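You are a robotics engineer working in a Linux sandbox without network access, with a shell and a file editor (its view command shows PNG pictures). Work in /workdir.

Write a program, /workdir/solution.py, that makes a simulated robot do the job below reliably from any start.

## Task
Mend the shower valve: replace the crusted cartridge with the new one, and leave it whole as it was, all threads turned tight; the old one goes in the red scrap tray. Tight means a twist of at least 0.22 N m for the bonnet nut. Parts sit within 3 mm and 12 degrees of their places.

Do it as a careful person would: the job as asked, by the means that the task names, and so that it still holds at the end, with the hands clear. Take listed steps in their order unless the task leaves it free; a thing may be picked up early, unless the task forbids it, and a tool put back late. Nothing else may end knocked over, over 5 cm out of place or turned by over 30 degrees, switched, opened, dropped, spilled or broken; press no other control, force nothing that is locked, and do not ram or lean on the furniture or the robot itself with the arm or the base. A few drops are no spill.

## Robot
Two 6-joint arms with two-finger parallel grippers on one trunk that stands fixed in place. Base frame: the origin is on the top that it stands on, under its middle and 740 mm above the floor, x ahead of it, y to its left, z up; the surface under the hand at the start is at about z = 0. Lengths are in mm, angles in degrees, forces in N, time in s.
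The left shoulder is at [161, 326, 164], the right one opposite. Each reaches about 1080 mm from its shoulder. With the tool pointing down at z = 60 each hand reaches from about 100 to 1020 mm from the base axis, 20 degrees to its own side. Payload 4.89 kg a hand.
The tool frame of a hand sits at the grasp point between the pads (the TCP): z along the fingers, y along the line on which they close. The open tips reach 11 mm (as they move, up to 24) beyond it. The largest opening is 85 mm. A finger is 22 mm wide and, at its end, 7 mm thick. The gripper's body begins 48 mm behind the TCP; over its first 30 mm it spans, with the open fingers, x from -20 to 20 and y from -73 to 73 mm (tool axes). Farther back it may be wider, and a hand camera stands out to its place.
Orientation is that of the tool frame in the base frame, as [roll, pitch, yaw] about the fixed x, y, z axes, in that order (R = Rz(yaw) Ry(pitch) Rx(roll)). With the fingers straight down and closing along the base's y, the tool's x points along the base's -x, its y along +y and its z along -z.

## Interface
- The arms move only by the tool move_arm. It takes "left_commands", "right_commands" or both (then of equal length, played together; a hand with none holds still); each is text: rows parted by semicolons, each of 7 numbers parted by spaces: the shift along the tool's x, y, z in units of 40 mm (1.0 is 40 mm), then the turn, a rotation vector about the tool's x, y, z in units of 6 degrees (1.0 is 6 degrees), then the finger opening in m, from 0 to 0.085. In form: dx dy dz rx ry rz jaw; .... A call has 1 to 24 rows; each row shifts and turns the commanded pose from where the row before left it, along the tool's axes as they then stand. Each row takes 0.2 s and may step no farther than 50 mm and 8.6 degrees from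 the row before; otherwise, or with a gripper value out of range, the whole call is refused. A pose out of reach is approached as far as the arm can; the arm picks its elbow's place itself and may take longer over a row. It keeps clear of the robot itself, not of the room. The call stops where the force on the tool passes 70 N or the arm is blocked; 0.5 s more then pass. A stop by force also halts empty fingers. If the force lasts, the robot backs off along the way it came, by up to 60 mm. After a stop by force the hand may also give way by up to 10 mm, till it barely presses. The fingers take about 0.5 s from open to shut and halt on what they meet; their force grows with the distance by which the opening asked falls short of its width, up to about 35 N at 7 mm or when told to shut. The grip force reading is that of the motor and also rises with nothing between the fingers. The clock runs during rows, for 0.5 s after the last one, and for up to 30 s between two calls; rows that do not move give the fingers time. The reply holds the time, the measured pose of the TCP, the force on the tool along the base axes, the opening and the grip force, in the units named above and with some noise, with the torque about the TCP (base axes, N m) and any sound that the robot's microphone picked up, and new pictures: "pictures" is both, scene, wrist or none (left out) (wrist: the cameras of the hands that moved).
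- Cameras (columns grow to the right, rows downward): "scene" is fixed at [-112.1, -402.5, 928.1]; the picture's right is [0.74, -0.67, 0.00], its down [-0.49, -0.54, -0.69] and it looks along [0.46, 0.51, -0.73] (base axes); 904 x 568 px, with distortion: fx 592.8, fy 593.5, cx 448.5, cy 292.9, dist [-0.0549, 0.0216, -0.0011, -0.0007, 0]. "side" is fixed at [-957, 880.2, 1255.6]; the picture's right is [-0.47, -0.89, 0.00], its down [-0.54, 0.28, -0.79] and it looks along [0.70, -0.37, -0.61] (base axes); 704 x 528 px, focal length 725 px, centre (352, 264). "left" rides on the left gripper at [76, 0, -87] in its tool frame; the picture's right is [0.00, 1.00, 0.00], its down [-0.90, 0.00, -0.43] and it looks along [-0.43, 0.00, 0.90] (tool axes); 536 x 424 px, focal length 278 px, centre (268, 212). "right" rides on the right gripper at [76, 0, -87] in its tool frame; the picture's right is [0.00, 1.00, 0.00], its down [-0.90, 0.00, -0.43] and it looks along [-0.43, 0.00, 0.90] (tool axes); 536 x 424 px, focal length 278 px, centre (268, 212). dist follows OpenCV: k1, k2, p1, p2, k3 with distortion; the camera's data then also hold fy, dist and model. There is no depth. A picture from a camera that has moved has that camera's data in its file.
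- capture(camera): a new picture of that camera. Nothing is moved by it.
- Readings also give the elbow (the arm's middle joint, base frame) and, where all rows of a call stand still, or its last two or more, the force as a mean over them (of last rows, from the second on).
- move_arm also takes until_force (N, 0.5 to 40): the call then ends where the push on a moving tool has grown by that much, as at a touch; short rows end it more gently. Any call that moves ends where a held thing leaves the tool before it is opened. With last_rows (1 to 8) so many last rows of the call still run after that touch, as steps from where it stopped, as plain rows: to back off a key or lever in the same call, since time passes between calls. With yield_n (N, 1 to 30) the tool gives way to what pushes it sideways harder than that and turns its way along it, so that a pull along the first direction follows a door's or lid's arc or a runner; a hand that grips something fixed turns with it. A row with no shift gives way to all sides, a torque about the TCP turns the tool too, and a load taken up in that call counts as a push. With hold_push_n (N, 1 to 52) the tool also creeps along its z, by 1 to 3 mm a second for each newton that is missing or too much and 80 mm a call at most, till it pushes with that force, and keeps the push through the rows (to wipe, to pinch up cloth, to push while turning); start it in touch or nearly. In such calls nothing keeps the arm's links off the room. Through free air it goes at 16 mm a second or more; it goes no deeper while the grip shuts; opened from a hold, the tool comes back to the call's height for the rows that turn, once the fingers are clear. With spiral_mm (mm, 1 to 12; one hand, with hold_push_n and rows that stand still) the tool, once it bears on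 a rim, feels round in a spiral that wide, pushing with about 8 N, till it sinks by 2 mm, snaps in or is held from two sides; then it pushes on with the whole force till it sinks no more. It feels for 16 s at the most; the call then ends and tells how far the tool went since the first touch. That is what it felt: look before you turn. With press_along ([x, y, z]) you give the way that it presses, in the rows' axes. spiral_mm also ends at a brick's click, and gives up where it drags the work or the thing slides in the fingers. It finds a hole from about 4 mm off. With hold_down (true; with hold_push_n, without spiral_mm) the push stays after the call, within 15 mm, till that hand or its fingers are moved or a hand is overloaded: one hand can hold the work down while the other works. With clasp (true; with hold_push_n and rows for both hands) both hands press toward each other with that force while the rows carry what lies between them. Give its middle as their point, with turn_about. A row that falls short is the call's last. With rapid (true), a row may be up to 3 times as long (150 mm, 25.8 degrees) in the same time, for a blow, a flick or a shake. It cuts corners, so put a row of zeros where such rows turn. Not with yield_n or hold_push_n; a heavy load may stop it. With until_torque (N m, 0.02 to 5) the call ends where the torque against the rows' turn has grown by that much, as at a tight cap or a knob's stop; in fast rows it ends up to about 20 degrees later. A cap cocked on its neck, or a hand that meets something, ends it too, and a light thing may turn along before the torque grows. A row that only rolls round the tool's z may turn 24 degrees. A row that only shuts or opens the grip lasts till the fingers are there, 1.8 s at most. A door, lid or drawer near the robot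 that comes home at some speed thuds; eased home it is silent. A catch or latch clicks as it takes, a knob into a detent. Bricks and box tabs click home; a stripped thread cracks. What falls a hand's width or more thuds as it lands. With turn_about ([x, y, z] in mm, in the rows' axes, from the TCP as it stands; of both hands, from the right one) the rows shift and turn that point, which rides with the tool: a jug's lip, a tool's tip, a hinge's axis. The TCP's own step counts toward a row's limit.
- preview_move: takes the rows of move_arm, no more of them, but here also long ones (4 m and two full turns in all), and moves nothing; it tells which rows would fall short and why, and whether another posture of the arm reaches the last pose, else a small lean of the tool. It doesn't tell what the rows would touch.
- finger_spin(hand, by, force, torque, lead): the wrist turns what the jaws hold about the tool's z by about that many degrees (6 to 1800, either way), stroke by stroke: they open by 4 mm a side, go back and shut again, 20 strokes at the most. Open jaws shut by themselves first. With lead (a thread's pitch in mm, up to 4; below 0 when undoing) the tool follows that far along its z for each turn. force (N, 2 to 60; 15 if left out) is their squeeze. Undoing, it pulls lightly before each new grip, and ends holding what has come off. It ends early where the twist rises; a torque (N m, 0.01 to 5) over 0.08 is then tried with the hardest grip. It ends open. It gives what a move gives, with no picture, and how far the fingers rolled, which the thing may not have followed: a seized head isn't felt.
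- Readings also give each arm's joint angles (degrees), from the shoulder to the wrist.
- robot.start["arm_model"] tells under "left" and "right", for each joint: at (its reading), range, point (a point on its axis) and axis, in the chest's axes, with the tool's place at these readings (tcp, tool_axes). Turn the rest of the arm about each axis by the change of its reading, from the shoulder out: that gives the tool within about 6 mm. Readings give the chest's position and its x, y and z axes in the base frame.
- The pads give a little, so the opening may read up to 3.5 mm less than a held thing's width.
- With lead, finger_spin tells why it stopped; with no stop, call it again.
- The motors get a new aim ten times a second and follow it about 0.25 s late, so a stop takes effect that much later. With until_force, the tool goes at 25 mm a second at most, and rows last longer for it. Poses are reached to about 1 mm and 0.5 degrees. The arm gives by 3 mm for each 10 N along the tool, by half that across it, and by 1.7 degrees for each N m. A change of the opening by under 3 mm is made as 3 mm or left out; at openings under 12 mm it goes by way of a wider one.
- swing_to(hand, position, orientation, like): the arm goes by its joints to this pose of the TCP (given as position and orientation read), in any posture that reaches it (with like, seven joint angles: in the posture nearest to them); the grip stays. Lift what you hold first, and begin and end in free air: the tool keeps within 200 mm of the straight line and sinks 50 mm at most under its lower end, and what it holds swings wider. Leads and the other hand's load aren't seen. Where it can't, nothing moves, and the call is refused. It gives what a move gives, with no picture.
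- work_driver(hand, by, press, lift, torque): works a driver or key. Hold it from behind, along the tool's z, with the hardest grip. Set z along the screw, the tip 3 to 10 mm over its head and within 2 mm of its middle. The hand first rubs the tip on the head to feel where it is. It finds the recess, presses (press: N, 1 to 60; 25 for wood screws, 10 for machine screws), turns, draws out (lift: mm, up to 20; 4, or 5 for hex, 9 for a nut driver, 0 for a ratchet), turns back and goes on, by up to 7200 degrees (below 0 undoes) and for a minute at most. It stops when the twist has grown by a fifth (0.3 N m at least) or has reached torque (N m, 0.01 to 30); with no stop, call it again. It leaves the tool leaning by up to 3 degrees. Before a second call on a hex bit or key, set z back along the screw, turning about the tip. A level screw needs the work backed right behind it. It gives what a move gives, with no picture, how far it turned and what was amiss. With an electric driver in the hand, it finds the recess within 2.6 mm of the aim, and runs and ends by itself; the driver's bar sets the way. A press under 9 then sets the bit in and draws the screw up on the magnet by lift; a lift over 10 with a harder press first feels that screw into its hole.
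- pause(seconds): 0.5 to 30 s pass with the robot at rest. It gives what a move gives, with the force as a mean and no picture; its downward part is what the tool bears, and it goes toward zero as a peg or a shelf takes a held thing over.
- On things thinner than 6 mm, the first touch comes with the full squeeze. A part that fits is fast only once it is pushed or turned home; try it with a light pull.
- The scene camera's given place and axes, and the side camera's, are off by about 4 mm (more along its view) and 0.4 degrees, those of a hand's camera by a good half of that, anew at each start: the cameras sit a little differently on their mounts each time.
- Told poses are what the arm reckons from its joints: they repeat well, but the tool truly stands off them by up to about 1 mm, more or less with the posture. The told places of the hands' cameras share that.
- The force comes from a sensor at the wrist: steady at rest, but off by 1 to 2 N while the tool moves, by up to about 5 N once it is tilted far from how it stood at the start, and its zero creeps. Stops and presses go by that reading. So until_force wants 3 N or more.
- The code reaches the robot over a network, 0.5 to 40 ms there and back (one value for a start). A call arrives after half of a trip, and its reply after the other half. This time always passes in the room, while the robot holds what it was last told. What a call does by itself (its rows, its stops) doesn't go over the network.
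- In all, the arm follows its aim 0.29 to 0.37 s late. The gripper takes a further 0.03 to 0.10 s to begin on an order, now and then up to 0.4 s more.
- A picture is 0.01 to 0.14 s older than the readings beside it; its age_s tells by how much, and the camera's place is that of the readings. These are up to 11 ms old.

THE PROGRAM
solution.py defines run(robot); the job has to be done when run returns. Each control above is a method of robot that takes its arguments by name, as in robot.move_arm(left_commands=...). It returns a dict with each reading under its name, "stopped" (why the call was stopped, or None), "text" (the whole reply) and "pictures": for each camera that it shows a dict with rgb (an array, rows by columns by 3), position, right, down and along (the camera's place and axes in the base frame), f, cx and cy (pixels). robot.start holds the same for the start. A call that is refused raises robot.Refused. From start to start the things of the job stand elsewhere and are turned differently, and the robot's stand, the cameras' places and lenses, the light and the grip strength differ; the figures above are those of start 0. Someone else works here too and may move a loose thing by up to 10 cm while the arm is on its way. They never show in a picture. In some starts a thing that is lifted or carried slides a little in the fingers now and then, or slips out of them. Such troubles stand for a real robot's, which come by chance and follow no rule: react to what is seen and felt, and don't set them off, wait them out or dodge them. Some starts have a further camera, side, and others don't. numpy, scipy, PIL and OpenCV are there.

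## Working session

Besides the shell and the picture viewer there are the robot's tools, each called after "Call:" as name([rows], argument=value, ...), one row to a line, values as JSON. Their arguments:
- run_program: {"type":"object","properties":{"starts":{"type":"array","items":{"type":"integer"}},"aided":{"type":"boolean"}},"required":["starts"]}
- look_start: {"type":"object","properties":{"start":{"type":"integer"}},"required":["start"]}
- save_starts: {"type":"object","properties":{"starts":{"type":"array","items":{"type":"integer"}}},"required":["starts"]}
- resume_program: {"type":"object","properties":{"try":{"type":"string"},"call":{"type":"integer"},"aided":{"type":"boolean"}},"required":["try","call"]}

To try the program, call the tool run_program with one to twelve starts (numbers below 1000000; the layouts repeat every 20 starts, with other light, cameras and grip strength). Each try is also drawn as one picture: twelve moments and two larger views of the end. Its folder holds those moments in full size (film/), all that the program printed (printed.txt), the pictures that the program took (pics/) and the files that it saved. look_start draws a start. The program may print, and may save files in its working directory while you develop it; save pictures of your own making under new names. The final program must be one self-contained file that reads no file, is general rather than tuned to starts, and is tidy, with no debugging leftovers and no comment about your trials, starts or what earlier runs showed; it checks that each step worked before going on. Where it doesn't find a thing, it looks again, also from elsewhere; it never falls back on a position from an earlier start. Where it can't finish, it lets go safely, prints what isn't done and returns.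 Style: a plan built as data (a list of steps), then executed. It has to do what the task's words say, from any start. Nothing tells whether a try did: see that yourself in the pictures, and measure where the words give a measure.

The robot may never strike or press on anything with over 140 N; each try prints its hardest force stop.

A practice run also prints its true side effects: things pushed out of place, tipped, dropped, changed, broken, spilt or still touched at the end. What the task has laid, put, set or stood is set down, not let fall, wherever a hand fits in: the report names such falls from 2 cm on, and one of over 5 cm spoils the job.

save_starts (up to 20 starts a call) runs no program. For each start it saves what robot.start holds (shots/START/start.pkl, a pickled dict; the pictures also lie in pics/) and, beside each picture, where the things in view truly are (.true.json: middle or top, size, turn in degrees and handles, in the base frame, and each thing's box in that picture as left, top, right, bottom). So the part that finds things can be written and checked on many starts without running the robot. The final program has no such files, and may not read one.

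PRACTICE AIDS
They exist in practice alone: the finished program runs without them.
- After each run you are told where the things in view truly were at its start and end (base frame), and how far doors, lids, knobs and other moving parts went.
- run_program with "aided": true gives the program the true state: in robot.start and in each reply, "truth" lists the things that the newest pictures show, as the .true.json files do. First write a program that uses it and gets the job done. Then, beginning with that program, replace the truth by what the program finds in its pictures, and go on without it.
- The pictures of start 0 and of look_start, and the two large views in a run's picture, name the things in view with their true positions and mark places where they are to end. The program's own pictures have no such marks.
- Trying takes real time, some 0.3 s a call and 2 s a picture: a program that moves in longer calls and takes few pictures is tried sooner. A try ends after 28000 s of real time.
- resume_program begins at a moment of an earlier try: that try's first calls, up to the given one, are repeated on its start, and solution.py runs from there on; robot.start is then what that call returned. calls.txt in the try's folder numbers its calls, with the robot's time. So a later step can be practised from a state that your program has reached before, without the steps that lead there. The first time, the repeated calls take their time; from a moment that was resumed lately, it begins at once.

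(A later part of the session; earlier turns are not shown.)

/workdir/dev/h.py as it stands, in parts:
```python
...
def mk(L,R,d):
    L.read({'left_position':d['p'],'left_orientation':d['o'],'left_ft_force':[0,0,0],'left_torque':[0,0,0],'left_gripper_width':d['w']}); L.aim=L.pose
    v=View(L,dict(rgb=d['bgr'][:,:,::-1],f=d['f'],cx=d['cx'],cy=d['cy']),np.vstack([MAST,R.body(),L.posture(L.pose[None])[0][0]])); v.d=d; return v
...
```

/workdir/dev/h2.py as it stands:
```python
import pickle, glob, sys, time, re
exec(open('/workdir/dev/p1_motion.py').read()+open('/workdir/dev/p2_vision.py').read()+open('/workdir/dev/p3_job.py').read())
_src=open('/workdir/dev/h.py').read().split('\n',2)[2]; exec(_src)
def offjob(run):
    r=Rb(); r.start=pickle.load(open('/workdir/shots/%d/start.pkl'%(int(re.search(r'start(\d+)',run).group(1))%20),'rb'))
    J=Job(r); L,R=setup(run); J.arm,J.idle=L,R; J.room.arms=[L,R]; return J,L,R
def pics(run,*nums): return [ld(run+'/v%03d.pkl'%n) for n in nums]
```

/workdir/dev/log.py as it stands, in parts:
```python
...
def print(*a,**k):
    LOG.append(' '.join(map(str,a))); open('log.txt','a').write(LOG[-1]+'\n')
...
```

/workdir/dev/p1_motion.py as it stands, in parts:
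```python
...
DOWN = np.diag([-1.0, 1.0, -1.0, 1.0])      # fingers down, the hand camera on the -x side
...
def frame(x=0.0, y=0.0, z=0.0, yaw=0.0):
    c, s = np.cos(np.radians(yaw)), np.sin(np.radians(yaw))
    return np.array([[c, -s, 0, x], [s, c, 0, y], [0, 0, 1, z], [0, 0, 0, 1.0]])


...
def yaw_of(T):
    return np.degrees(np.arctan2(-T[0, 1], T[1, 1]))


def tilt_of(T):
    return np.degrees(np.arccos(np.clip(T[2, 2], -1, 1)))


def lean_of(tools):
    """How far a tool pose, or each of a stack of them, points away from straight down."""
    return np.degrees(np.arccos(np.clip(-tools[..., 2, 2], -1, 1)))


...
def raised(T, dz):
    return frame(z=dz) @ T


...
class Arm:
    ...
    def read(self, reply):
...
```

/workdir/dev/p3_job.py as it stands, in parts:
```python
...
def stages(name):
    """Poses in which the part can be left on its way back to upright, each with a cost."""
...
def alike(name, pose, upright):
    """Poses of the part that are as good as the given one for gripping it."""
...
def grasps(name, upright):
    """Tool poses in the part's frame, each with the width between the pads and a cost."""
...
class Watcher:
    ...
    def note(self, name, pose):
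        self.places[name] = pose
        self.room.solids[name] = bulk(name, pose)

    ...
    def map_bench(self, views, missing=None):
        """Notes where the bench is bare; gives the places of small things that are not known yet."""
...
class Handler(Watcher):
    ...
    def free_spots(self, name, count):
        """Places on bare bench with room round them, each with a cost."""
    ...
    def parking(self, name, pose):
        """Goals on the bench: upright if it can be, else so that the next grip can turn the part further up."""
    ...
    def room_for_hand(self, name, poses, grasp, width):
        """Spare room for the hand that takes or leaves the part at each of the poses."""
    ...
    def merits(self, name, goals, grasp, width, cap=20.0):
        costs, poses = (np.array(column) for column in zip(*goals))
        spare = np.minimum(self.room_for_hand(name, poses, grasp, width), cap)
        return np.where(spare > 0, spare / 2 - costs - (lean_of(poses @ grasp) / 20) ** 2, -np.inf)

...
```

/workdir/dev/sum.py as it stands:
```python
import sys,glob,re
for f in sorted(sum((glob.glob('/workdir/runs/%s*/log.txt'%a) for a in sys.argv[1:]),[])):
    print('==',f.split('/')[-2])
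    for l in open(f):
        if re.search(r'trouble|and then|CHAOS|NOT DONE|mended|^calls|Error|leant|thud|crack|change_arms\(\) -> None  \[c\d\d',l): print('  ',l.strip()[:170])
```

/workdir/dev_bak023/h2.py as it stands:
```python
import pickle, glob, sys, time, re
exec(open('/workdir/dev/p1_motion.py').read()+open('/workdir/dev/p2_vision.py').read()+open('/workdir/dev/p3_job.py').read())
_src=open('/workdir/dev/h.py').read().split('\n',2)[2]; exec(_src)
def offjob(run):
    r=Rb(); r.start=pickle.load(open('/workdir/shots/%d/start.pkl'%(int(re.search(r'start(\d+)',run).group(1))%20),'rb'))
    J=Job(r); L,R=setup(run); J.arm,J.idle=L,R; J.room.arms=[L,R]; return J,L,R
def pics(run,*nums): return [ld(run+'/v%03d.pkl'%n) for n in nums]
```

```bash
cd /workdir && python3 dev/sum.py 025
```

```text
== 025_start1
   CHAOS plan {np.str_('sleeve on'), np.str_('handle off')}
   [68 115s move_arm] heard: thud
   CHAOS drop handle off <419.0 -223.5 177.6 y0 t54>
   trouble: the held thing left the tool
   [327 616s move_arm] heard: thud, thud
   CHAOS drop sleeve on <377.8 -97.1 173.7 y-4 t46>
   trouble: the held thing left the tool
   trouble: the sleeve is no longer where it was
   trouble: the sleeve is no longer where it was
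   trouble: the sleeve is no longer where it was
   trouble: the sleeve is no longer where it was
   trouble: the sleeve is no longer where it was
   trouble: the sleeve is no longer where it was
   trouble: the sleeve is no longer where it was
   trouble: the sleeve is no longer where it was
   trouble: the sleeve is no longer where it was
   trouble: the sleeve is no longer where it was
   trouble: the sleeve is no longer where it was
   NOT DONE: put the sleeve back; put the handle back
   calls 608 time 1010.4 cpu 72
== 025_start2
   CHAOS plan {np.str_('new cartridge on'), np.str_('nut on')}
   CHAOS drop new cartridge on <204.5 -234.3 93.5 y51 t36>
   trouble: the held thing left the tool
   [329 554s move_arm] heard: thud
   CHAOS drop nut on <342.1 -169.8 170.1 y48 t33>
   trouble: the held thing left the tool
   trouble: no way to the nut
   change_arms() -> None  [c380 v93 0.1s]
   trouble: the nut is no longer where it was
   trouble: the nut is no longer where it was
   the valve is mended
   calls 571 time 1009.4 cpu 77
== 025_start3
   CHAOS plan {np.str_('old cartridge off'), np.str_('nut on')}
   CHAOS drop old cartridge off <195.4 247.6 94.4 y-19 t48>
   trouble: the held thing left the tool
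   trouble: the old cartridge is not to be seen
   change_arms() -> None  [c334 v86 0.0s]
   CHAOS drop nut on <282.9 -73.5 135.9 y23 t0>
   trouble: the held thing left the tool
   trouble: the right arm fell short
   and then: the right arm fell short
   the valve is mended
   calls 761 time 1433.1 cpu 183
== 025_start4
   CHAOS plan {np.str_('handle off'), np.str_('new cartridge on')}
   CHAOS drop handle off <171.9 192.5 135.8 y0 t0>
   trouble: the held thing left the tool
   trouble: the handle is not to be seen
   change_arms() -> None  [c195 v57 0.1s]
   trouble: stopped in row 1 (right hand): the held thing left the tool; the commanded pose is now the measured one
   NOT DONE: put the crusted cartridge in the scrap tray; put the new cartridge in; screw the bonnet nut on tight; put the sleeve back; put the handle back
   calls 698 time 1305.3 cpu 213
== 025_start5
   CHAOS plan {np.str_('handle off'), np.str_('new cartridge on')}
   [68 112s move_arm] heard: thud
   CHAOS drop handle off <297.8 -44.1 145.2 y1 t45>
   trouble: the held thing left the tool
   CHAOS drop new cartridge on <334.6 91.3 82.0 y23 t0>
   trouble: the held thing left the tool
   trouble: the new cartridge is not to be seen between the fingers
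   trouble: stopped in row 9 (left hand): the held thing left the tool; the commanded pose is now the measured one
   trouble: the new cartridge is not to be seen between the fingers
   trouble: the new cartridge does not go onto its seat
   the valve is mended
   calls 676 time 1148.4 cpu 92
== 025_start6
   CHAOS plan {np.str_('sleeve off'), np.str_('nut off')}
   [94 140s move_arm] heard: thud
   CHAOS drop sleeve off <385.9 273.8 135.9 y0 t0>
   trouble: the held thing left the tool
   [241 407s move_arm] heard: thud
   CHAOS drop nut off <358.5 116.0 173.6 y-61 t41>
   trouble: the held thing left the tool
   NOT DONE: unscrew the bonnet nut; put the crusted cartridge in the scrap tray; put the new cartridge in; screw the bonnet nut on tight; put the sleeve back; put the handl
   calls 508 time 819.9 cpu 117
```

```bash
cd /workdir && echo S1; grep -n -A28 "CHAOS drop sleeve on" runs/025_start1/log.txt | cut -c1-200; echo S6; grep -A34 "CHAOS drop nut off" runs/025_start6/log.txt | grep -v "recognise" | cut -c1-170
```

```text
S1
81:  CHAOS drop sleeve on <377.8 -97.1 173.7 y-4 t46>
82-  trouble: the held thing left the tool
83-    let_go() -> None  [c332 v78 0.0s] 
84-    recognise(sleeve, [377.84 -97.07   0.  ], [2]) -> (0.72, <341.1 1.0 80.2 y-155 t90>)  [c338 v80 1.6s] 
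85-    recognise(sleeve, [341.08   1.    80.19], [2]) -> (0.78, <309.6 -8.9 49.9 y-1 t0>)  [c344 v82 1.6s] 
86-    locate(sleeve) -> <309.8 -10.0 50.0 y-4 t0>  [c344 v82 3.6s] mid [309.78  -9.98  72.15] TRUE [280.0, -569.0, 30.0] y-69.0 t90
87-    choose_grasps(sleeve, <309.8 -10.0 50.0 y-4 t0>, [1]) -> [22]  [c344 v82 0.0s] tool <309.8 -10.0 80.0 y176 t0> w60
88-    press(sleeve, <309.8 -10.0 50.0 y-4 t0>) -> 42.83  [c349 v82 0.0s] TRUE [280.0, -569.0, 30.0] y-69.0 t90
89-    recognise(sleeve, [309.78  -9.98  50.  ], [2]) -> (0.75, <310.8 -10.9 49.1 y2 t0>)  [c356 v84 1.7s] 
90-    locate(sleeve) -> <309.8 -10.0 50.0 y-4 t0>  [c356 v84 2.0s] mid [309.78  -9.98  72.15] TRUE [280.0, -569.0, 30.0] y-69.0 t90
91-    choose_grasps(sleeve, <309.8 -10.0 50.0 y-4 t0>, [60]) -> [22]  [c356 v84 0.1s] tool <309.8 -10.0 80.0 y86 t0> w60
92-      confirm sleeve 0.45 0.4 v86 TRUE [280.0, -569.0, 30.0] y-69.0 t90
93-  trouble: the sleeve is no longer where it was
94-    let_go() -> None  [c363 v86 0.0s] 
95-    recognise(sleeve, [309.78  -9.98  50.  ], [2]) -> (0.76, <308.8 -11.2 49.5 y2 t0>)  [c369 v88 1.5s] 
96-    locate(sleeve) -> <309.8 -10.0 50.0 y-4 t0>  [c369 v88 1.7s] mid [309.78  -9.98  72.15] TRUE [280.0, -569.0, 30.0] y-69.0 t90
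97-    choose_grasps(sleeve, <309.8 -10.0 50.0 y-4 t0>, [1]) -> [22]  [c369 v88 0.0s] tool <309.8 -10.0 80.0 y-4 t0> w60
98-    press(sleeve, <309.8 -10.0 50.0 y-4 t0>) -> 43.13  [c374 v88 0.0s] TRUE [280.0, -569.0, 30.0] y-69.0 t90
99-    recognise(sleeve, [309.78  -9.98  50.  ], [2]) -> (0.72, <308.9 -8.5 52.3 y2 t0>)  [c380 v90 1.6s] 
100-    locate(sleeve) -> <309.8 -10.0 50.0 y-4 t0>  [c380 v90 1.8s] mid [309.78  -9.98  72.15] TRUE [280.0, -569.0, 30.0] y-69.0 t90
101-    choose_grasps(sleeve, <309.8 -10.0 50.0 y-4 t0>, [60]) -> [22]  [c380 v90 0.1s] tool <309.8 -10.0 80.0 y-94 t0> w60
102-      confirm sleeve 0.44 0.3 v92 TRUE [280.0, -569.0, 30.0] y-69.0 t90
103-  trouble: the sleeve is no longer where it was
104-    let_go() -> None  [c387 v92 0.0s] 
105-    recognise(sleeve, [309.78  -9.98  50.  ], [2]) -> (0.77, <310.6 -9.0 49.3 y-1 t0>)  [c393 v94 1.6s] 
106-    locate(sleeve) -> <309.8 -10.0 50.0 y-4 t0>  [c393 v94 1.8s] mid [309.78  -9.98  72.15] TRUE [280.0, -569.0, 30.0] y-69.0 t90
107-    choose_grasps(sleeve, <309.8 -10.0 50.0 y-4 t0>, [1]) -> [22]  [c393 v94 0.0s] tool <309.8 -10.0 80.0 y176 t0> w60
108-    press(sleeve, <309.8 -10.0 50.0 y-4 t0>) -> 42.93  [c398 v94 0.0s] TRUE [280.0, -569.0, 30.0] y-69.0 t90
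109-    recognise(sleeve, [309.78  -9.98  50.  ], [2]) -> (0.75, <310.8 -10.9 49.2 y-0 t0>)  [c405 v96 1.5s] 
S6
  CHAOS drop nut off <358.5 116.0 173.6 y-61 t41>
  trouble: the held thing left the tool
    let_go() -> None  [c246 v52 0.0s] 
    map_bench([4], nut) -> [6]  [c264 v58 0.3s] ([(509, 623), (532, 266), (780, -297), (784, 335), (773, 546), (783, 660)], [-790.0, -688.0])
    locate(nut) -> <517.4 277.9 26.8 y-44 t90>  [c270 v60 4.3s] mid [528.99 266.68  26.86] TRUE [529.0, 267.0, 26.0] y-44.0 t90
    choose_grasps(nut, <517.4 277.9 26.8 y-44 t90>, [216]) -> [29]  [c270 v60 2.6s] tool <529.0 266.7 26.9 y-44 t0> w54
    lower(21.00, 5) -> True  [c283 v64 0.0s] at <449.8 112.4 26.6 y30 t90> F [0.2 0.4 1.3]
    locate(nut) -> <451.6 110.0 27.1 y30 t89>  [c292 v67 0.2s] mid [465.51 118.11  27.31] TRUE [465.0, 118.0, 27.0] y30.0 t90
    choose_grasps(nut, <451.6 110.0 27.1 y30 t89>, [216]) -> [33]  [c292 v67 3.5s] tool <465.5 118.1 27.3 y30 t1> w54
    lower(21.00, 5) -> True  [c305 v71 0.0s] at <450.1 112.3 27.2 y30 t90> F [0.5 0.  2.2]
    locate(nut) -> <446.3 118.9 27.2 y30 t90>  [c314 v74 2.3s] mid [460.32 127.02  27.28] TRUE [460.0, 126.0, 27.0] y30.0 t90
    choose_grasps(nut, <446.3 118.9 27.2 y30 t90>, [216]) -> [32]  [c314 v74 3.3s] tool <460.3 127.0 27.3 y-150 t0> w54
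    lower(21.00, 5) -> True  [c328 v78 0.0s] at <450.0 112.5 26.8 y30 t90> F [ 0.2 -0.3 -0.6]
    locate(nut) -> <449.0 113.3 28.0 y31 t91>  [c337 v81 0.2s] mid [462.9  121.58  27.81] TRUE [463.0, 122.0, 27.0] y30.0 t90
    choose_grasps(nut, <449.0 113.3 28.0 y31 t91>, [216]) -> [35]  [c337 v81 3.7s] tool <462.9 121.6 27.8 y-149 t1> w54
    lower(21.00, 5) -> True  [c350 v85 0.0s] at <450.0 111.8 27.2 y30 t90> F [ 0.   0.2 -0.9]
    locate(nut) -> <451.9 108.7 27.1 y30 t90>  [c360 v88 0.2s] mid [465.9  116.77  27.19] TRUE [466.0, 117.0, 27.0] y30.0 t90
    choose_grasps(nut, <451.9 108.7 27.1 y30 t90>, [216]) -> [35]  [c360 v88 3.6s] tool <465.9 116.8 27.2 y30 t0> w54
    lower(21.00, 5) -> True  [c373 v92 0.0s] at <449.6 112.0 26.3 y30 t90> F [ 0.5  0.4 -0.3]
    locate(nut) -> <451.2 110.3 27.6 y30 t89>  [c382 v95 0.2s] mid [465.14 118.42  27.87] TRUE [465.0, 118.0, 27.0] y30.0 t90
    choose_grasps(nut, <451.2 110.3 27.6 y30 t89>, [216]) -> [34]  [c382 v95 3.4s] tool <465.1 118.4 27.9 y30 t1> w54
    lower(21.00, 5) -> True  [c395 v99 0.0s] at <449.8 112.6 28.2 y30 t90> F [-0.4  0.2  1.6]
    locate(nut) -> <446.5 118.6 27.3 y30 t90>  [c404 v102 2.2s] mid [460.48 126.69  27.39] TRUE [461.0, 126.0, 27.0] y30.0 t90
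    choose_grasps(nut, <446.5 118.6 27.3 y30 t90>, [216]) -> [32]  [c404 v102 3.4s] tool <460.5 126.7 27.4 y30 t0> w54
    lower(21.00, 5) -> True  [c417 v106 0.0s] at <449.7 111.7 26.4 y30 t90> F [ 0.6  0.5 -0.5]
    locate(nut) -> <449.1 112.9 27.0 y31 t89>  [c426 v109 0.2s] mid [463.06 121.15  27.15] TRUE [463.0, 121.0, 27.0] y30.0 t90
```

```bash
cd /workdir && echo S4; grep -A110 "CHAOS drop handle off" runs/025_start4/log.txt | cut -c1-170 | awk 'NR<75'
```

```text
S4
  CHAOS drop handle off <171.9 192.5 135.8 y0 t0>
  trouble: the held thing left the tool
    let_go() -> None  [c71 v20 0.0s] 
    recognise(handle, [171.75 192.5    0.  ], [2]) -> (0.63, <309.1 127.2 50.0 y-43 t0>)  [c77 v22 4.0s] 
    recognise(handle, [309.15 127.19  50.02], [2]) -> (0.59, <309.0 188.7 107.4 y-2 t0>)  [c83 v24 6.5s] 
    map_bench([4], handle) -> [4]  [c95 v28 0.3s] ([(88, 318), (712, 741), (780, -246), (782, 666)], [-790.0, -592.0])
    recognise(handle, [ 88.   318.67   0.  ], [2]) -> (0.39, <129.2 303.2 18.0 y-2 t90>)  [c101 v30 4.3s] 
      travel True <710.8 -124.8 109.8 y120 t0> -> <710.4 -124.9 110.0 y120 t0> 1.7s
    recognise(handle, [ 780.42 -246.12    0.  ], [1]) -> (0.58, <801.9 -257.6 18.0 y-2 t90>)  [c105 v31 3.3s] 
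      travel False <710.8 -124.8 109.8 y120 t0> -> <712.8 741.5 110.0 y120 t0> 8.8s
      travel False <710.8 -124.8 109.8 y120 t0> -> <712.8 741.5 110.0 y60 t0> 9.0s
      travel False <710.8 -124.8 109.8 y120 t0> -> <712.8 741.5 110.0 y30 t0> 9.0s
      travel False <710.8 -124.8 109.8 y120 t0> -> <712.8 741.5 110.0 y-120 t0> 10.5s
      travel False <710.8 -124.8 109.8 y120 t0> -> <713.0 788.2 110.0 y120 t0> 9.1s
      travel False <710.8 -124.8 109.8 y120 t0> -> <661.7 737.0 110.0 y150 t0> 8.9s
      travel False <710.8 -124.8 109.8 y120 t0> -> <643.0 667.0 110.0 y-180 t0> 8.9s
      travel False <710.8 -124.8 109.8 y120 t0> -> <713.0 545.7 110.0 y-120 t0> 9.6s
      travel True <351.1 150.7 378.1 y-90 t0> -> <350.0 150.0 380.0 y-90 t0> 2.1s
    map_bench([7], handle) -> [4]  [c128 v38 0.5s] ([(27, 321), (48, -15), (227, 869), (510, 723)], [-790.0, -592.0])
    recognise(handle, [ 27.2 321.6   0. ], [2]) -> (0.59, <-83.5 443.7 32.6 y-87 t180>)  [c134 v40 5.2s] 
    recognise(handle, [-83.48 443.66  32.6 ], [1]) -> (0.19, <-80.9 428.4 18.0 y-40 t90>)  [c137 v41 4.1s] 
    recognise(handle, [ 48. -15.   0.], [2]) -> (0.44, <-105.7 -111.1 18.0 y70 t90>)  [c144 v43 4.1s] 
    recognise(handle, [510.48 723.43   0.  ], [2]) -> (0.39, <394.1 856.0 18.0 y-120 t90>)  [c152 v45 2.6s] 
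    recognise(handle, [227.69 869.23   0.  ], [2]) -> (0.53, <66.3 908.9 18.0 y79 t90>)  [c158 v47 5.2s] 
    recognise(handle, [ 66.27 908.94  18.02], [2]) -> (0.40, <118.6 881.7 33.2 y-171 t180>)  [c164 v49 7.3s] 
    recognise(handle, [310.2  190.37   0.  ], [2]) -> (0.60, <347.5 207.0 30.0 y172 t90>)  [c171 v51 7.8s] 
    recognise(handle, [347.5  207.04  29.99], [2]) -> (0.52, <316.8 114.5 30.1 y83 t90>)  [c178 v53 8.0s] 
    recognise(handle, [330.51 472.18  -1.08], [2]) -> (0.62, <279.2 530.1 3.8 y179 t0>)  [c184 v55 5.5s] 
    recognise(handle, [279.23 530.09   3.8 ], [2]) -> (0.65, <389.1 492.7 22.0 y-114 t90>)  [c190 v57 4.8s] 
    locate(handle) raised, calls 71-190 TRUE [63.0, 322.0, 16.0] y9.0 t0
  trouble: the handle is not to be seen
    let_go() -> None  [c192 v57 0.0s] 
    change_arms() -> None  [c195 v57 0.1s] 
    calibrate() -> [4]  [c208 v61 0.6s] <310.5 189.8 0.0 y-0 t0> mount [-1.6  -1.51  0.23]
    recognise(handle, [171.75 192.5    0.  ], [2]) -> (0.95, <91.6 326.7 0.0 y9 t0>)  [c214 v63 1.0s] 
    recognise(handle, [ 91.56 326.67   0.05], [2]) -> (0.91, <91.7 326.3 0.0 y9 t0>)  [c221 v65 1.1s] 
    locate(handle) -> <91.7 326.4 0.0 y9 t0>  [c221 v65 2.5s] mid [ 64.56 321.97  16.3 ] TRUE [63.0, 322.0, 16.0] y9.0 t0
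take the sleeve off
    recognise(sleeve, [310.2  190.37  50.  ], [2]) -> (0.95, <311.3 189.5 50.8 y1 t2>)  [c227 v67 0.0s] 
    locate(sleeve) -> <310.5 189.8 50.0 y0 t0>  [c227 v67 0.2s] mid [310.48 189.8   72.15] TRUE [310.0, 190.0, 72.0] y0.0 t0
    choose_grasps(sleeve, <310.5 189.8 50.0 y0 t0>, [60]) -> [22]  [c227 v67 0.1s] tool <310.5 189.8 80.0 y-150 t0> w60
   [234 480s move_arm] heard: pop
      held 0.27 0.93 moved [-0.29 -0.04 23.66] tilt 0.4 w 58.9 v70 <310.1 189.6 135.5 y-150 t0>
    lower(-6.00, 5) -> True  [c243 v72 0.0s] at <128.7 192.7 -0.4 y-0 t0> F [1.  0.  0.6]
    recognise(sleeve, [128. 192.   0.], [2]) -> (0.96, <127.7 192.3 0.3 y-0 t0>)  [c252 v75 0.0s] 
    locate(sleeve) -> <127.9 192.2 0.0 y0 t0>  [c252 v75 0.3s] mid [127.93 192.21  22.15] TRUE [127.0, 192.0, 22.0] y144.0 t0
unscrew the bonnet nut
    recognise(nut, [310.2  190.37  55.  ], [2]) -> (0.90, <310.5 189.5 55.9 y1 t1>)  [c258 v77 0.0s] 
    locate(nut) -> <310.5 189.8 55.0 y0 t0>  [c258 v77 0.2s] mid [310.48 189.8   71.15] TRUE [310.0, 190.0, 71.0] y0.0 t0
    choose_grasps(nut, <310.5 189.8 55.0 y0 t0>, [60]) -> [22]  [c258 v77 0.1s] tool <310.5 189.8 80.0 y0 t0> w54
    unscrew(55.00) -> None  [c315 v79 0.1s] 
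    lower(-6.00, 5) -> True  [c322 v81 0.0s] at <264.2 -120.2 -0.8 y-0 t0> F [0.5 0.8 1.2]
    recognise(nut, [ 264. -120.    0.], [2]) -> (0.90, <264.2 -120.7 0.5 y1 t0>)  [c331 v84 0.0s] 
    locate(nut) -> <264.2 -120.7 0.0 y-0 t0>  [c331 v84 0.3s] mid [ 264.16 -120.74   16.15] TRUE [264.0, -120.0, 16.0] y-37.0 t0
put the crusted cartridge in the scrap tray
    recognise(tray, [330.51 472.18  -1.08], [1]) -> (0.69, <330.4 473.8 -3.1 y167 t3>)  [c334 v85 0.2s] 
    locate(tray) -> <329.4 473.9 -0.0 y167 t0>  [c334 v85 0.3s] mid [329.4  473.91  15.  ] TRUE [329.0, 474.0, 4.0] y-13.0 tNone
    recognise(old cartridge, [310.2  190.37  36.  ], [2]) -> (0.93, <310.6 189.5 36.0 y-1 t0>)  [c340 v87 0.0s] 
    locate(old cartridge) -> <310.5 189.8 36.0 y-0 t0>  [c340 v87 0.2s] mid [308.73 189.8   77.2 ] TRUE [308.0, 190.0, 77.0] y0.0 t0
    choose_grasps(old cartridge, <310.5 189.8 36.0 y-0 t0>, [180]) -> [0]  [c340 v87 1.3s] []
    choose_grasps(old cartridge, <310.5 189.8 36.0 y-0 t0>, [60]) -> [10]  [c340 v87 0.5s] tool <310.5 189.8 92.0 y-0 t0> w35
      held 0.68 0.91 moved [ 0.21 -0.2   9.46] tilt 1.4 w 34.7 v90 <310.6 190.2 83.4 y-0 t0>
    lower(-6.00, 5) -> True  [c355 v92 0.0s] at <394.4 -151.5 -0.3 y-0 t0> F [0.9 0.6 1.3]
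    recognise(tray, [329.4  473.91  -0.  ], [2]) -> (0.68, <331.0 474.0 -0.7 y167 t2>)  [c365 v95 0.4s] 
    locate(tray) -> <331.6 473.4 0.0 y167 t0>  [c365 v95 0.6s] mid [331.65 473.44  15.  ] TRUE [329.0, 474.0, 4.0] y-13.0 tNone
    recognise(old cartridge, [ 393.75 -152.      0.  ], [2]) -> (0.88, <393.7 -152.0 -0.1 y2 t0>)  [c372 v97 0.0s] 
    locate(old cartridge) -> <393.8 -151.8 -0.0 y2 t0>  [c372 v97 0.3s] mid [ 392.09 -151.88   41.2 ] TRUE [392.0, -151.0, 41.0] y0.0 t0
    choose_grasps(old cartridge, <393.8 -151.8 -0.0 y2 t0>, [180]) -> [0]  [c372 v97 1.1s] []
    choose_grasps(old cartridge, <393.8 -151.8 -0.0 y2 t0>, [60]) -> [8]  [c372 v97 0.4s] tool <393.8 -151.8 56.0 y2 t0> w35
      held 0.65 0.89 moved [-0.07  0.35  8.97] tilt 1.5 w 34.7 v100 <393.3 -152.3 22.2 y2 t0>
  trouble: stopped in row 1 (right hand): the held thing left the tool; the commanded pose is now the measured one
      held 0.72 0.90 moved [-6.62 -0.08 25.53] tilt 0.6 w 9.2 v102 <394.4 -151.4 23.3 y-1 t1>
    lower(-6.00, 5) -> True  [c391 v104 0.0s] at <393.7 -151.7 -2.1 y-0 t0> F [0.9 0.5 0.8]
    let_go() -> None  [c394 v105 0.7s] 
```

```bash
cd /workdir && echo S2; grep -A42 "CHAOS drop nut on" runs/025_start2/log.txt | cut -c1-170; echo S5; grep -A40 "CHAOS drop new cart" runs/025_start5/log.txt | cut -c1-170
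```

```text
S2
  CHAOS drop nut on <342.1 -169.8 170.1 y48 t33>
  trouble: the held thing left the tool
    let_go() -> None  [c334 v82 0.0s] 
    recognise(nut, [ 342.11 -169.78    0.  ], [2]) -> (0.40, <334.2 -103.8 38.8 y-178 t90>)  [c340 v84 1.7s] 
    map_bench([4], nut) -> [4]  [c352 v88 0.3s] ([(190, -464), (484, -205), (504, -44), (509, 524)], [-790.0, -768.0])
    recognise(nut, [ 484.73 -205.27    0.  ], [2]) -> (0.27, <377.3 -127.0 38.9 y116 t90>)  [c358 v90 2.1s] 
    recognise(nut, [504. -44.   0.], [2]) -> (0.35, <384.2 0.8 44.4 y176 t180>)  [c364 v92 2.1s] 
      travel False <504.1 -44.1 109.6 y-90 t0> -> <224.6 -444.7 110.0 y30 t0> 0.2s
    recognise(nut, [ 190.   -464.67    0.  ], [1]) -> (0.94, <174.1 -486.4 26.2 y11 t90>)  [c375 v93 0.8s] 
    locate(nut) -> <174.1 -486.4 26.2 y11 t90>  [c375 v93 8.2s] mid [ 189.98 -483.42   26.22] TRUE [190.0, -484.0, 27.0] y-169.0 t90
    choose_grasps(nut, <174.1 -486.4 26.2 y11 t90>, [216]) -> [0]  [c375 v93 0.2s] []
  trouble: no way to the nut
    let_go() -> None  [c377 v93 0.0s] 
    change_arms() -> None  [c380 v93 0.1s] 
    calibrate() -> [4]  [c393 v97 0.5s] <309.7 -9.8 0.0 y-0 t0> mount [ 0.83  1.25 -0.88]
      travel False <251.1 -531.3 109.9 y-30 t0> -> <129.1 -564.4 180.0 y-120 t0> 0.1s
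    recognise(nut, [ 174.11 -486.41   26.15], [2]) -> (0.83, <174.0 -486.0 25.8 y10 t90>)  [c408 v99 1.3s] 
    locate(nut) -> <174.0 -486.0 25.8 y10 t90>  [c408 v99 1.7s] mid [ 189.9  -483.08   25.81] TRUE [190.0, -484.0, 27.0] y-169.0 t90
    choose_grasps(nut, <174.0 -486.0 25.8 y10 t90>, [216]) -> [22]  [c408 v99 3.7s] tool <198.2 -481.6 34.3 y-170 t45> w54
      confirm nut 0.86 2.9 v100 TRUE [190.0, -484.0, 27.0] y-169.0 t90
      confirm nut 0.88 3.3 v101 TRUE [190.0, -484.0, 27.0] y-169.0 t90
  trouble: the nut is no longer where it was
    let_go() -> None  [c415 v101 0.0s] 
    recognise(nut, [ 174.01 -485.97   25.77], [2]) -> (0.84, <174.1 -485.8 25.1 y11 t90>)  [c422 v103 0.0s] 
    locate(nut) -> <174.1 -485.8 25.1 y11 t90>  [c422 v103 0.2s] mid [ 190.   -482.81   25.24] TRUE [190.0, -484.0, 27.0] y-169.0 t90
    choose_grasps(nut, <174.1 -485.8 25.1 y11 t90>, [216]) -> [22]  [c422 v103 3.7s] tool <198.3 -481.3 33.8 y-169 t45> w54
      confirm nut 0.85 3.6 v104 TRUE [190.0, -484.0, 27.0] y-169.0 t90
  trouble: the nut is no longer where it was
    let_go() -> None  [c427 v104 0.0s] 
    recognise(nut, [ 174.12 -485.76   25.13], [2]) -> (0.83, <174.1 -486.4 26.9 y11 t90>)  [c434 v106 1.4s] 
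    locate(nut) -> <174.1 -486.4 26.9 y11 t90>  [c434 v106 1.6s] mid [ 189.95 -483.41   26.87] TRUE [190.0, -484.0, 27.0] y-169.0 t90
    choose_grasps(nut, <174.1 -486.4 26.9 y11 t90>, [216]) -> [24]  [c434 v106 3.9s] tool <198.3 -481.8 35.3 y-169 t45> w54
    lower(-6.00, 5) -> True  [c447 v110 0.0s] at <391.7 -327.2 0.3 y90 t0> F [ 0.1 -0.7  0. ]
    recognise(nut, [ 392. -328.    0.], [2]) -> (0.89, <390.9 -325.9 0.2 y90 t0>)  [c456 v113 0.0s] 
    locate(nut) -> <390.9 -326.0 0.0 y90 t0>  [c456 v113 0.3s] mid [ 390.88 -325.97   16.15] TRUE [391.0, -326.0, 16.0] y-136.0 t0
    choose_grasps(nut, <390.9 -326.0 0.0 y90 t0>, [12]) -> [21]  [c456 v113 0.0s] tool <390.9 -326.0 25.0 y8 t0> w54
    lower(55.00, 10) -> True  [c469 v117 0.0s] at <309.9 -10.3 60.2 y-0 t0> F [-0.2  1.5 -0.4]
    recognise(nut, [309.72  -9.81  60.  ], [2]) -> (0.88, <310.0 -10.1 61.0 y0 t1>)  [c477 v119 0.0s] 
    locate(nut) -> <309.7 -9.8 61.0 y-0 t0>  [c477 v119 0.2s] mid [309.72  -9.81  77.12] TRUE [310.0, -10.0, 76.0] y-143.0 t0
    choose_grasps(nut, <309.7 -9.8 61.0 y-0 t0>, [1]) -> [22]  [c477 v119 0.0s] tool <309.7 -9.8 86.0 y-90 t0> w54
   [483 863s finger_spin] fingers rolled: 920.0 | strokes: 6
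   [485 897s finger_spin] fingers rolled: 181.0 | strokes: 4 | stopped: the twist at the wrist rose to the torque asked for
      twist [ 0.36  0.55 -0.15] -> [-0.66 -0.7  -0.32] F [-1.7  1.5 -1.1]
S5
  CHAOS drop new cartridge on <334.6 91.3 82.0 y23 t0>
  trouble: the held thing left the tool
    let_go() -> None  [c334 v69 0.0s] 
    recognise(new cartridge, [334.44  91.25   0.  ], [3]) -> (0.40, <364.3 -76.4 17.3 y-87 t90>)  [c343 v72 5.6s] 
    map_bench([4], new cartridge) -> [2]  [c355 v76 0.2s] ([(362, -50), (680, -132)], [-782.0, -592.0])
    recognise(new cartridge, [362.1  -50.29   0.  ], [3]) -> (0.91, <357.6 -19.5 16.9 y100 t90>)  [c364 v79 3.6s] 
    locate(new cartridge) -> <357.6 -19.5 16.9 y100 t90>  [c364 v79 10.3s] mid [363.2  -60.36  15.57] TRUE [363.0, -61.0, 16.0] y100.0 t90
    choose_grasps(new cartridge, <357.6 -19.5 16.9 y100 t90>, [216]) -> [12]  [c364 v79 2.1s] tool <363.3 -53.6 25.3 y100 t45> w35
      confirm new cartridge 0.69 1.6 v81 TRUE [363.0, -61.0, 16.0] y100.0 t90
      held 0.56 0.57 moved [-1.16 -0.01  0.79] tilt 1.5 w 35.2 v82 <357.9 -18.5 39.4 y-80 t90>
  trouble: the new cartridge is not to be seen between the fingers
      held 0.56 0.57 moved [-1.07  0.04  0.6 ] tilt 1.2 w 35.2 v83 <357.9 -18.5 39.3 y-80 t90>
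    let_go() -> None  [c379 v83 0.2s] 
    recognise(new cartridge, [357.96 -18.73   0.  ], [3]) -> (0.92, <361.0 -18.4 17.1 y100 t90>)  [c389 v86 4.0s] 
    locate(new cartridge) -> <361.0 -18.4 17.1 y100 t90>  [c389 v86 4.2s] mid [366.91 -59.19  15.79] TRUE [366.0, -60.0, 17.0] y100.0 t90
    choose_grasps(new cartridge, <361.0 -18.4 17.1 y100 t90>, [216]) -> [14]  [c389 v86 2.1s] tool <367.0 -52.4 25.5 y-80 t45> w35
      held 0.73 0.74 moved [-0.86  1.32  2.3 ] tilt 1.6 w 37.2 v89 <361.2 -18.4 39.1 y-80 t90>
      held 0.65 0.65 moved [-2.64  0.41  3.84] tilt 2.6 w 37.2 v90 <450.0 -119.8 22.3 y-0 t0>
    lower(-6.00, 5) -> True  [c402 v90 0.0s] at <449.9 -119.7 -0.4 y-0 t0> F [1.5 0.4 0.1]
      held 0.64 0.65 moved [-0.    1.07  0.19] tilt 1.5 w 36.7 v91 <450.0 -119.6 -0.4 y-0 t0>
    recognise(new cartridge, [ 449.75 -120.      0.  ], [3]) -> (0.82, <450.4 -118.3 -0.6 y123 t0>)  [c414 v94 2.9s] 
    locate(new cartridge) -> <450.3 -118.3 -0.0 y122 t0>  [c414 v94 3.2s] mid [ 451.19 -119.73   41.2 ] TRUE [451.0, -121.0, 41.0] y123.0 t0
    choose_grasps(new cartridge, <450.3 -118.3 -0.0 y122 t0>, [1]) -> [5]  [c414 v94 0.1s] tool <450.3 -118.2 56.0 y107 t0> w35
  trouble: stopped in row 9 (left hand): the held thing left the tool; the commanded pose is now the measured one
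    let_go() -> None  [c428 v97 0.0s] 
    recognise(new cartridge, [399.98  -8.1    0.  ], [3]) -> (0.90, <406.1 -61.7 17.2 y25 t90>)  [c437 v100 4.4s] 
    recognise(new cartridge, [406.07 -61.75  17.19], [3]) -> (0.92, <406.0 -62.1 16.6 y25 t90>)  [c446 v103 3.5s] 
    locate(new cartridge) -> <406.0 -62.1 16.6 y25 t90>  [c446 v103 8.4s] mid [368.05 -78.24  15.22] TRUE [369.0, -81.0, 16.0] y25.0 t90
    choose_grasps(new cartridge, <406.0 -62.1 16.6 y25 t90>, [216]) -> [21]  [c446 v103 2.5s] tool <376.9 -75.5 26.9 y25 t30> w35
      held 0.65 0.65 moved [-2.85  0.14  2.33] tilt 0.8 w 35.6 v106 <406.6 -61.4 39.6 y-155 t90>
      held 0.59 0.60 moved [-2.2   0.25  1.68] tilt 0.6 w 35.6 v107 <449.6 -119.1 22.2 y30 t0>
  trouble: the new cartridge is not to be seen between the fingers
      held 0.59 0.59 moved [-2.25  0.28  1.5 ] tilt 0.7 w 35.6 v108 <449.6 -119.1 22.2 y30 t0>
    let_go() -> None  [c464 v108 0.2s] 
    recognise(new cartridge, [ 450.32 -119.42    0.  ], [3]) -> (0.82, <449.3 -120.3 -0.9 y-103 t0>)  [c473 v111 2.7s] 
    locate(new cartridge) -> <449.3 -120.2 -0.0 y-103 t0>  [c473 v111 3.1s] mid [ 449.73 -118.52   41.2 ] TRUE [449.0, -119.0, 41.0] y-103.0 t0
    choose_grasps(new cartridge, <449.3 -120.2 -0.0 y-103 t0>, [1]) -> [8]  [c473 v111 0.1s] tool <449.3 -120.2 56.0 y-103 t0> w35
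    lower(31.00, 10) -> True  [c487 v115 0.0s] at <311.3 190.6 42.3 y-0 t0> F [ 2.8 -2.  -0.6]
      held 0.59 0.66 moved [-0.94  0.24  0.95] tilt 3.9 w 34.3 v116 <311.3 190.6 42.3 y-0 t0>
    lower(31.00, 10) -> True  [c490 v116 0.0s] at <311.2 190.8 42.1 y-0 t0> F [ 0.3 -0.9  1.7]
      held 0.60 0.65 moved [-3.47  0.05  2.46] tilt 5.6 w 34.3 v117 <311.1 190.8 42.1 y-0 t0>
```

```bash
cd /workdir && echo S3; grep -A200 "CHAOS drop old" runs/025_start3/log.txt | cut -c1-150 | grep -E "recognise\(old|locate\(old|fell|CHAOS|travel F" | head -30; grep -B12 -A8 "trouble: the right arm fell" runs/025_start3/log.txt | cut -c1-220
```

```text
S3
  CHAOS drop old cartridge off <195.4 247.6 94.4 y-19 t48>
    recognise(old cartridge, [195.32 247.71   0.  ], [2]) -> (0.44, <99.6 365.0 17.6 y23 t90>)  [c226 v53 2.9s] 
    recognise(old cartridge, [460.73 475.64   0.  ], [2]) -> (0.38, <459.8 476.6 -0.3 y-71 t0>)  [c245 v59 1.9s] 
    recognise(old cartridge, [ 51.2 -11.2   0. ], [2]) -> (0.62, <185.5 -60.2 29.5 y-80 t90>)  [c274 v68 3.4s] 
    recognise(old cartridge, [185.52 -60.23  29.53], [2]) -> (0.57, <245.5 -151.0 29.3 y179 t90>)  [c280 v70 3.7s] 
    recognise(old cartridge, [-121.6  230.4    0. ], [2]) -> (0.51, <-150.6 94.6 -0.0 y-119 t0>)  [c286 v72 2.9s] 
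    recognise(old cartridge, [-150.64   94.64   -0.02], [2]) -> (0.48, <-35.2 7.8 0.1 y96 t0>)  [c292 v74 3.6s] 
    recognise(old cartridge, [-127.38  344.31    0.  ], [2]) -> (0.50, <35.1 467.8 17.6 y34 t90>)  [c299 v76 3.1s] 
      travel False <-127.4 344.2 127.7 y30 t0> -> <35.1 607.8 215.0 y90 t0> 10.0s
      travel False <-127.4 344.2 127.7 y30 t0> -> <105.1 589.0 305.0 y60 t0> 10.6s
      travel False <-127.4 344.2 127.7 y30 t0> -> <35.1 607.8 305.0 y90 t0> 10.2s
    recognise(old cartridge, [464. 472.   0.], [2]) -> (0.41, <457.9 477.2 -0.3 y-70 t0>)  [c306 v78 1.8s] 
    recognise(old cartridge, [259.8  -60.07   0.  ], [2]) -> (0.57, <393.8 -138.9 -0.1 y68 t0>)  [c312 v80 4.1s] 
    recognise(old cartridge, [ 393.82 -138.87   -0.13], [2]) -> (0.83, <342.7 -224.6 -0.0 y60 t0>)  [c318 v82 3.5s] 
    recognise(old cartridge, [183.22 205.52  -0.  ], [2]) -> (0.63, <95.2 180.8 22.1 y168 t90>)  [c324 v84 3.0s] 
    recognise(old cartridge, [ 95.24 180.76  22.1 ], [2]) -> (0.60, <137.5 279.9 21.4 y73 t90>)  [c330 v86 2.9s] 
    locate(old cartridge) raised, calls 220-330 TRUE [172.0, 168.0, 30.0] y24.0 t76
    recognise(old cartridge, [195.32 247.71   0.  ], [2]) -> (0.55, <262.1 249.8 21.2 y73 t90>)  [c385 v102 3.1s] 
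    recognise(old cartridge, [262.13 249.81  21.15], [2]) -> (0.52, <257.4 234.8 4.1 y120 t0>)  [c391 v104 2.8s] 
    recognise(old cartridge, [462.57 475.71   0.  ], [1]) -> (0.46, <194.5 248.6 -0.8 y-19 t1>)  [c407 v109 1.7s] 
    recognise(old cartridge, [460.   474.33   0.  ], [1]) -> (0.02, <375.7 422.6 17.6 y-61 t90>)  [c432 v117 1.7s] 
    recognise(old cartridge, [-122. -234.    0.], [2]) -> (0.51, <-153.5 -405.7 17.6 y-97 t90>)  [c440 v119 3.1s] 
    recognise(old cartridge, [-153.52 -405.75   17.64], [2]) -> (0.40, <-142.7 -478.5 17.7 y-86 t90>)  [c446 v121 3.3s] 
    recognise(old cartridge, [-133.88 -330.35    0.  ], [2]) -> (0.44, <19.9 -363.3 17.6 y60 t90>)  [c453 v123 3.1s] 
    recognise(old cartridge, [259.77 -59.87   0.  ], [2]) -> (0.59, <392.3 -144.7 0.0 y18 t0>)  [c459 v125 3.7s] 
    recognise(old cartridge, [ 392.29 -144.65    0.02], [2]) -> (0.56, <510.0 -8.6 17.7 y83 t90>)  [c465 v127 3.3s] 
    recognise(old cartridge, [185.5  204.64  -0.  ], [2]) -> (0.63, <99.2 179.8 21.2 y162 t90>)  [c471 v129 3.2s] 
    recognise(old cartridge, [ 99.2  179.78  21.25], [2]) -> (0.65, <95.3 179.0 21.0 y164 t90>)  [c477 v131 2.7s] 
    locate(old cartridge) -> <95.3 179.0 21.0 y164 t90>  [c477 v131 35.5s] mid [134.56 166.48  19.96] TRUE [172.0, 168.0, 30.0] y24.0 t76
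  CHAOS drop nut on <282.9 -73.5 135.9 y23 t0>
    locate(nut) -> <409.0 -144.5 0.0 y3 t0>  [c522 v143 0.3s] mid [ 408.99 -144.49   16.15] TRUE [409.0, -145.0, 16.0] y-32.0 t0
    choose_grasps(nut, <409.0 -144.5 0.0 y3 t0>, [12]) -> [22]  [c522 v143 0.0s] tool <409.0 -144.5 25.0 y148 t0> w54
      confirm nut 0.53 0.3 v144 TRUE [409.0, -145.0, 16.0] y-32.0 t0
  CHAOS drop nut on <282.9 -73.5 135.9 y23 t0>
  trouble: the held thing left the tool
    let_go() -> None  [c538 v146 0.0s] 
    recognise(nut, [282.97 -73.57   0.  ], [2]) -> (0.96, <407.8 -156.5 32.4 y179 t180>)  [c544 v148 1.8s] 
    recognise(nut, [ 407.77 -156.51   32.38], [2]) -> (0.92, <407.6 -156.5 32.1 y-179 t180>)  [c550 v150 1.7s] 
    locate(nut) -> <407.6 -156.5 32.1 y-179 t180>  [c550 v150 3.9s] mid [ 407.56 -156.49   15.98] TRUE [408.0, -157.0, 16.0] y45.0 t180
    choose_grasps(nut, <407.6 -156.5 32.1 y-179 t180>, [324]) -> [306]  [c550 v150 3.2s] tool <410.6 -151.3 26.4 y-120 t30> w54
   [564 1037s move_arm] right hand out of reach, approached as far as the arm can: row 1 (row 1: the arm would meet the robot's body; short by 4.0 mm and 0.0 degrees)
    lower(21.00, 5) raised, calls 563-564 at <394.2 -319.2 47.5 y-31 t90> F [ 1.5 -1.  -3.6]
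  trouble: the right arm fell short
   [571 1046s move_arm] right hand out of reach, approached as far as the arm can: row 1 (row 1: the arm would meet the robot's body; short by 5.0 mm and 0.0 degrees)
    lower(21.00, 5) raised, calls 570-571 at <394.2 -319.2 47.5 y-31 t90> F [ 1.4 -1.  -3.5]
   [573 1049s move_arm] right hand out of reach, approached as far as the arm can: row 1 (row 1: the arm would meet the robot's body; short by 5.0 mm and 0.0 degrees)
    let_go() raised, calls 564-573 
  and then: the right arm fell short
    recognise(nut, [ 407.64 -156.51   32.13], [2]) -> (0.44, <350.6 -102.5 38.9 y175 t90>)  [c579 v158 1.8s] 
    map_bench([4], nut) -> [2]  [c591 v162 0.3s] ([(451, -348), (462, 475)], [-742.0, -848.0])
    recognise(nut, [ 451.85 -348.      0.  ], [2]) -> (0.91, <448.0 -345.9 32.1 y-177 t180>)  [c597 v164 1.3s] 
```

```bash
cd /workdir && cat > dev/t15.py <<'EOF'
exec(open('/workdir/dev/h2.py').read())
run='runs/025_start6'
J,L,R=offjob(run)
V=frame(310,90); J.note('valve',V); J.note('tray',frame(227,349,0,-24)); J.note('leaflet',frame(616,54,0,-9)@frame(-96))
J.note('old cartridge',raised(V,36)); J.note('handle',frame(356,-128)); J.note('sleeve',frame(400,304)); J.note('new cartridge',frame(213,-90))
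J.map_bench([mk(L,R,d) for d in pics(run,1,2,3,4)])
P=frame(465.5,118.1,0,30)@stages('nut')[1][1]; J.note('nut',P)
L.aim=frame(465,118,110)@DOWN
print(list(J.free_spots('nut',9)))
goals=J.parking('nut',P)
print(sorted([(round(c,1),g[:3,3].round(),round(yaw_of(g)),round(tilt_of(g))) for c,g in goals if tilt_of(g)>5],key=lambda a:a[0])[:5])
poses=alike('nut',P,False)
for g,w,c in grasps('nut',False):
    sp=J.room_for_hand('nut',poses,g,w)
    if sp.max()>0 and lean_of(g)<70: print(round(lean_of(g)),round(g[0,0],2),c,sp,J.merits('nut',goals,g,w).max())
EOF
python3 dev/t15.py
```

```text
[(np.float64(10.800481910223084), array([464., 152.,   0.])), (np.float64(11.324216175498655), array([456.,  72.,   0.])), (np.float64(12.880393789157502), array([472., 232.,   0.])), (np.float64(12.882235830786517), array([ 304., -232.,    0.])), (np.float64(13.233330481892835), array([144., 192.,   0.])), (np.float64(13.463313113791864), array([ 408., -232.,    0.])), (np.float64(14.089542221094339), array([504., 384.,   0.])), (np.float64(14.134522550420238), array([432., -96.,   0.])), (np.float64(14.62797320205366), array([416., 440.,   0.]))]
[(np.float64(52.0), array([450., 144.,  27.]), 30, 90), (np.float64(52.5), array([442.,  64.,  27.]), 30, 90), (np.float64(52.9), array([ 288., -232.,   27.]), 0, 90), (np.float64(53.2), array([456., 166.,  27.]), -60, 90), (np.float64(53.2), array([456., 138.,  27.]), 60, 90)]
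60 -0.5 0.0 [-1000.      11.21] -45.13223583078651
60 -0.5 2.0 [-1000.      11.73] -45.13223583078651
60 -0.5 4.0 [-1000.      12.25] -45.17591797723817
60 -0.5 5.666666666666667 [-1000.      12.68] -44.9601830906867
```

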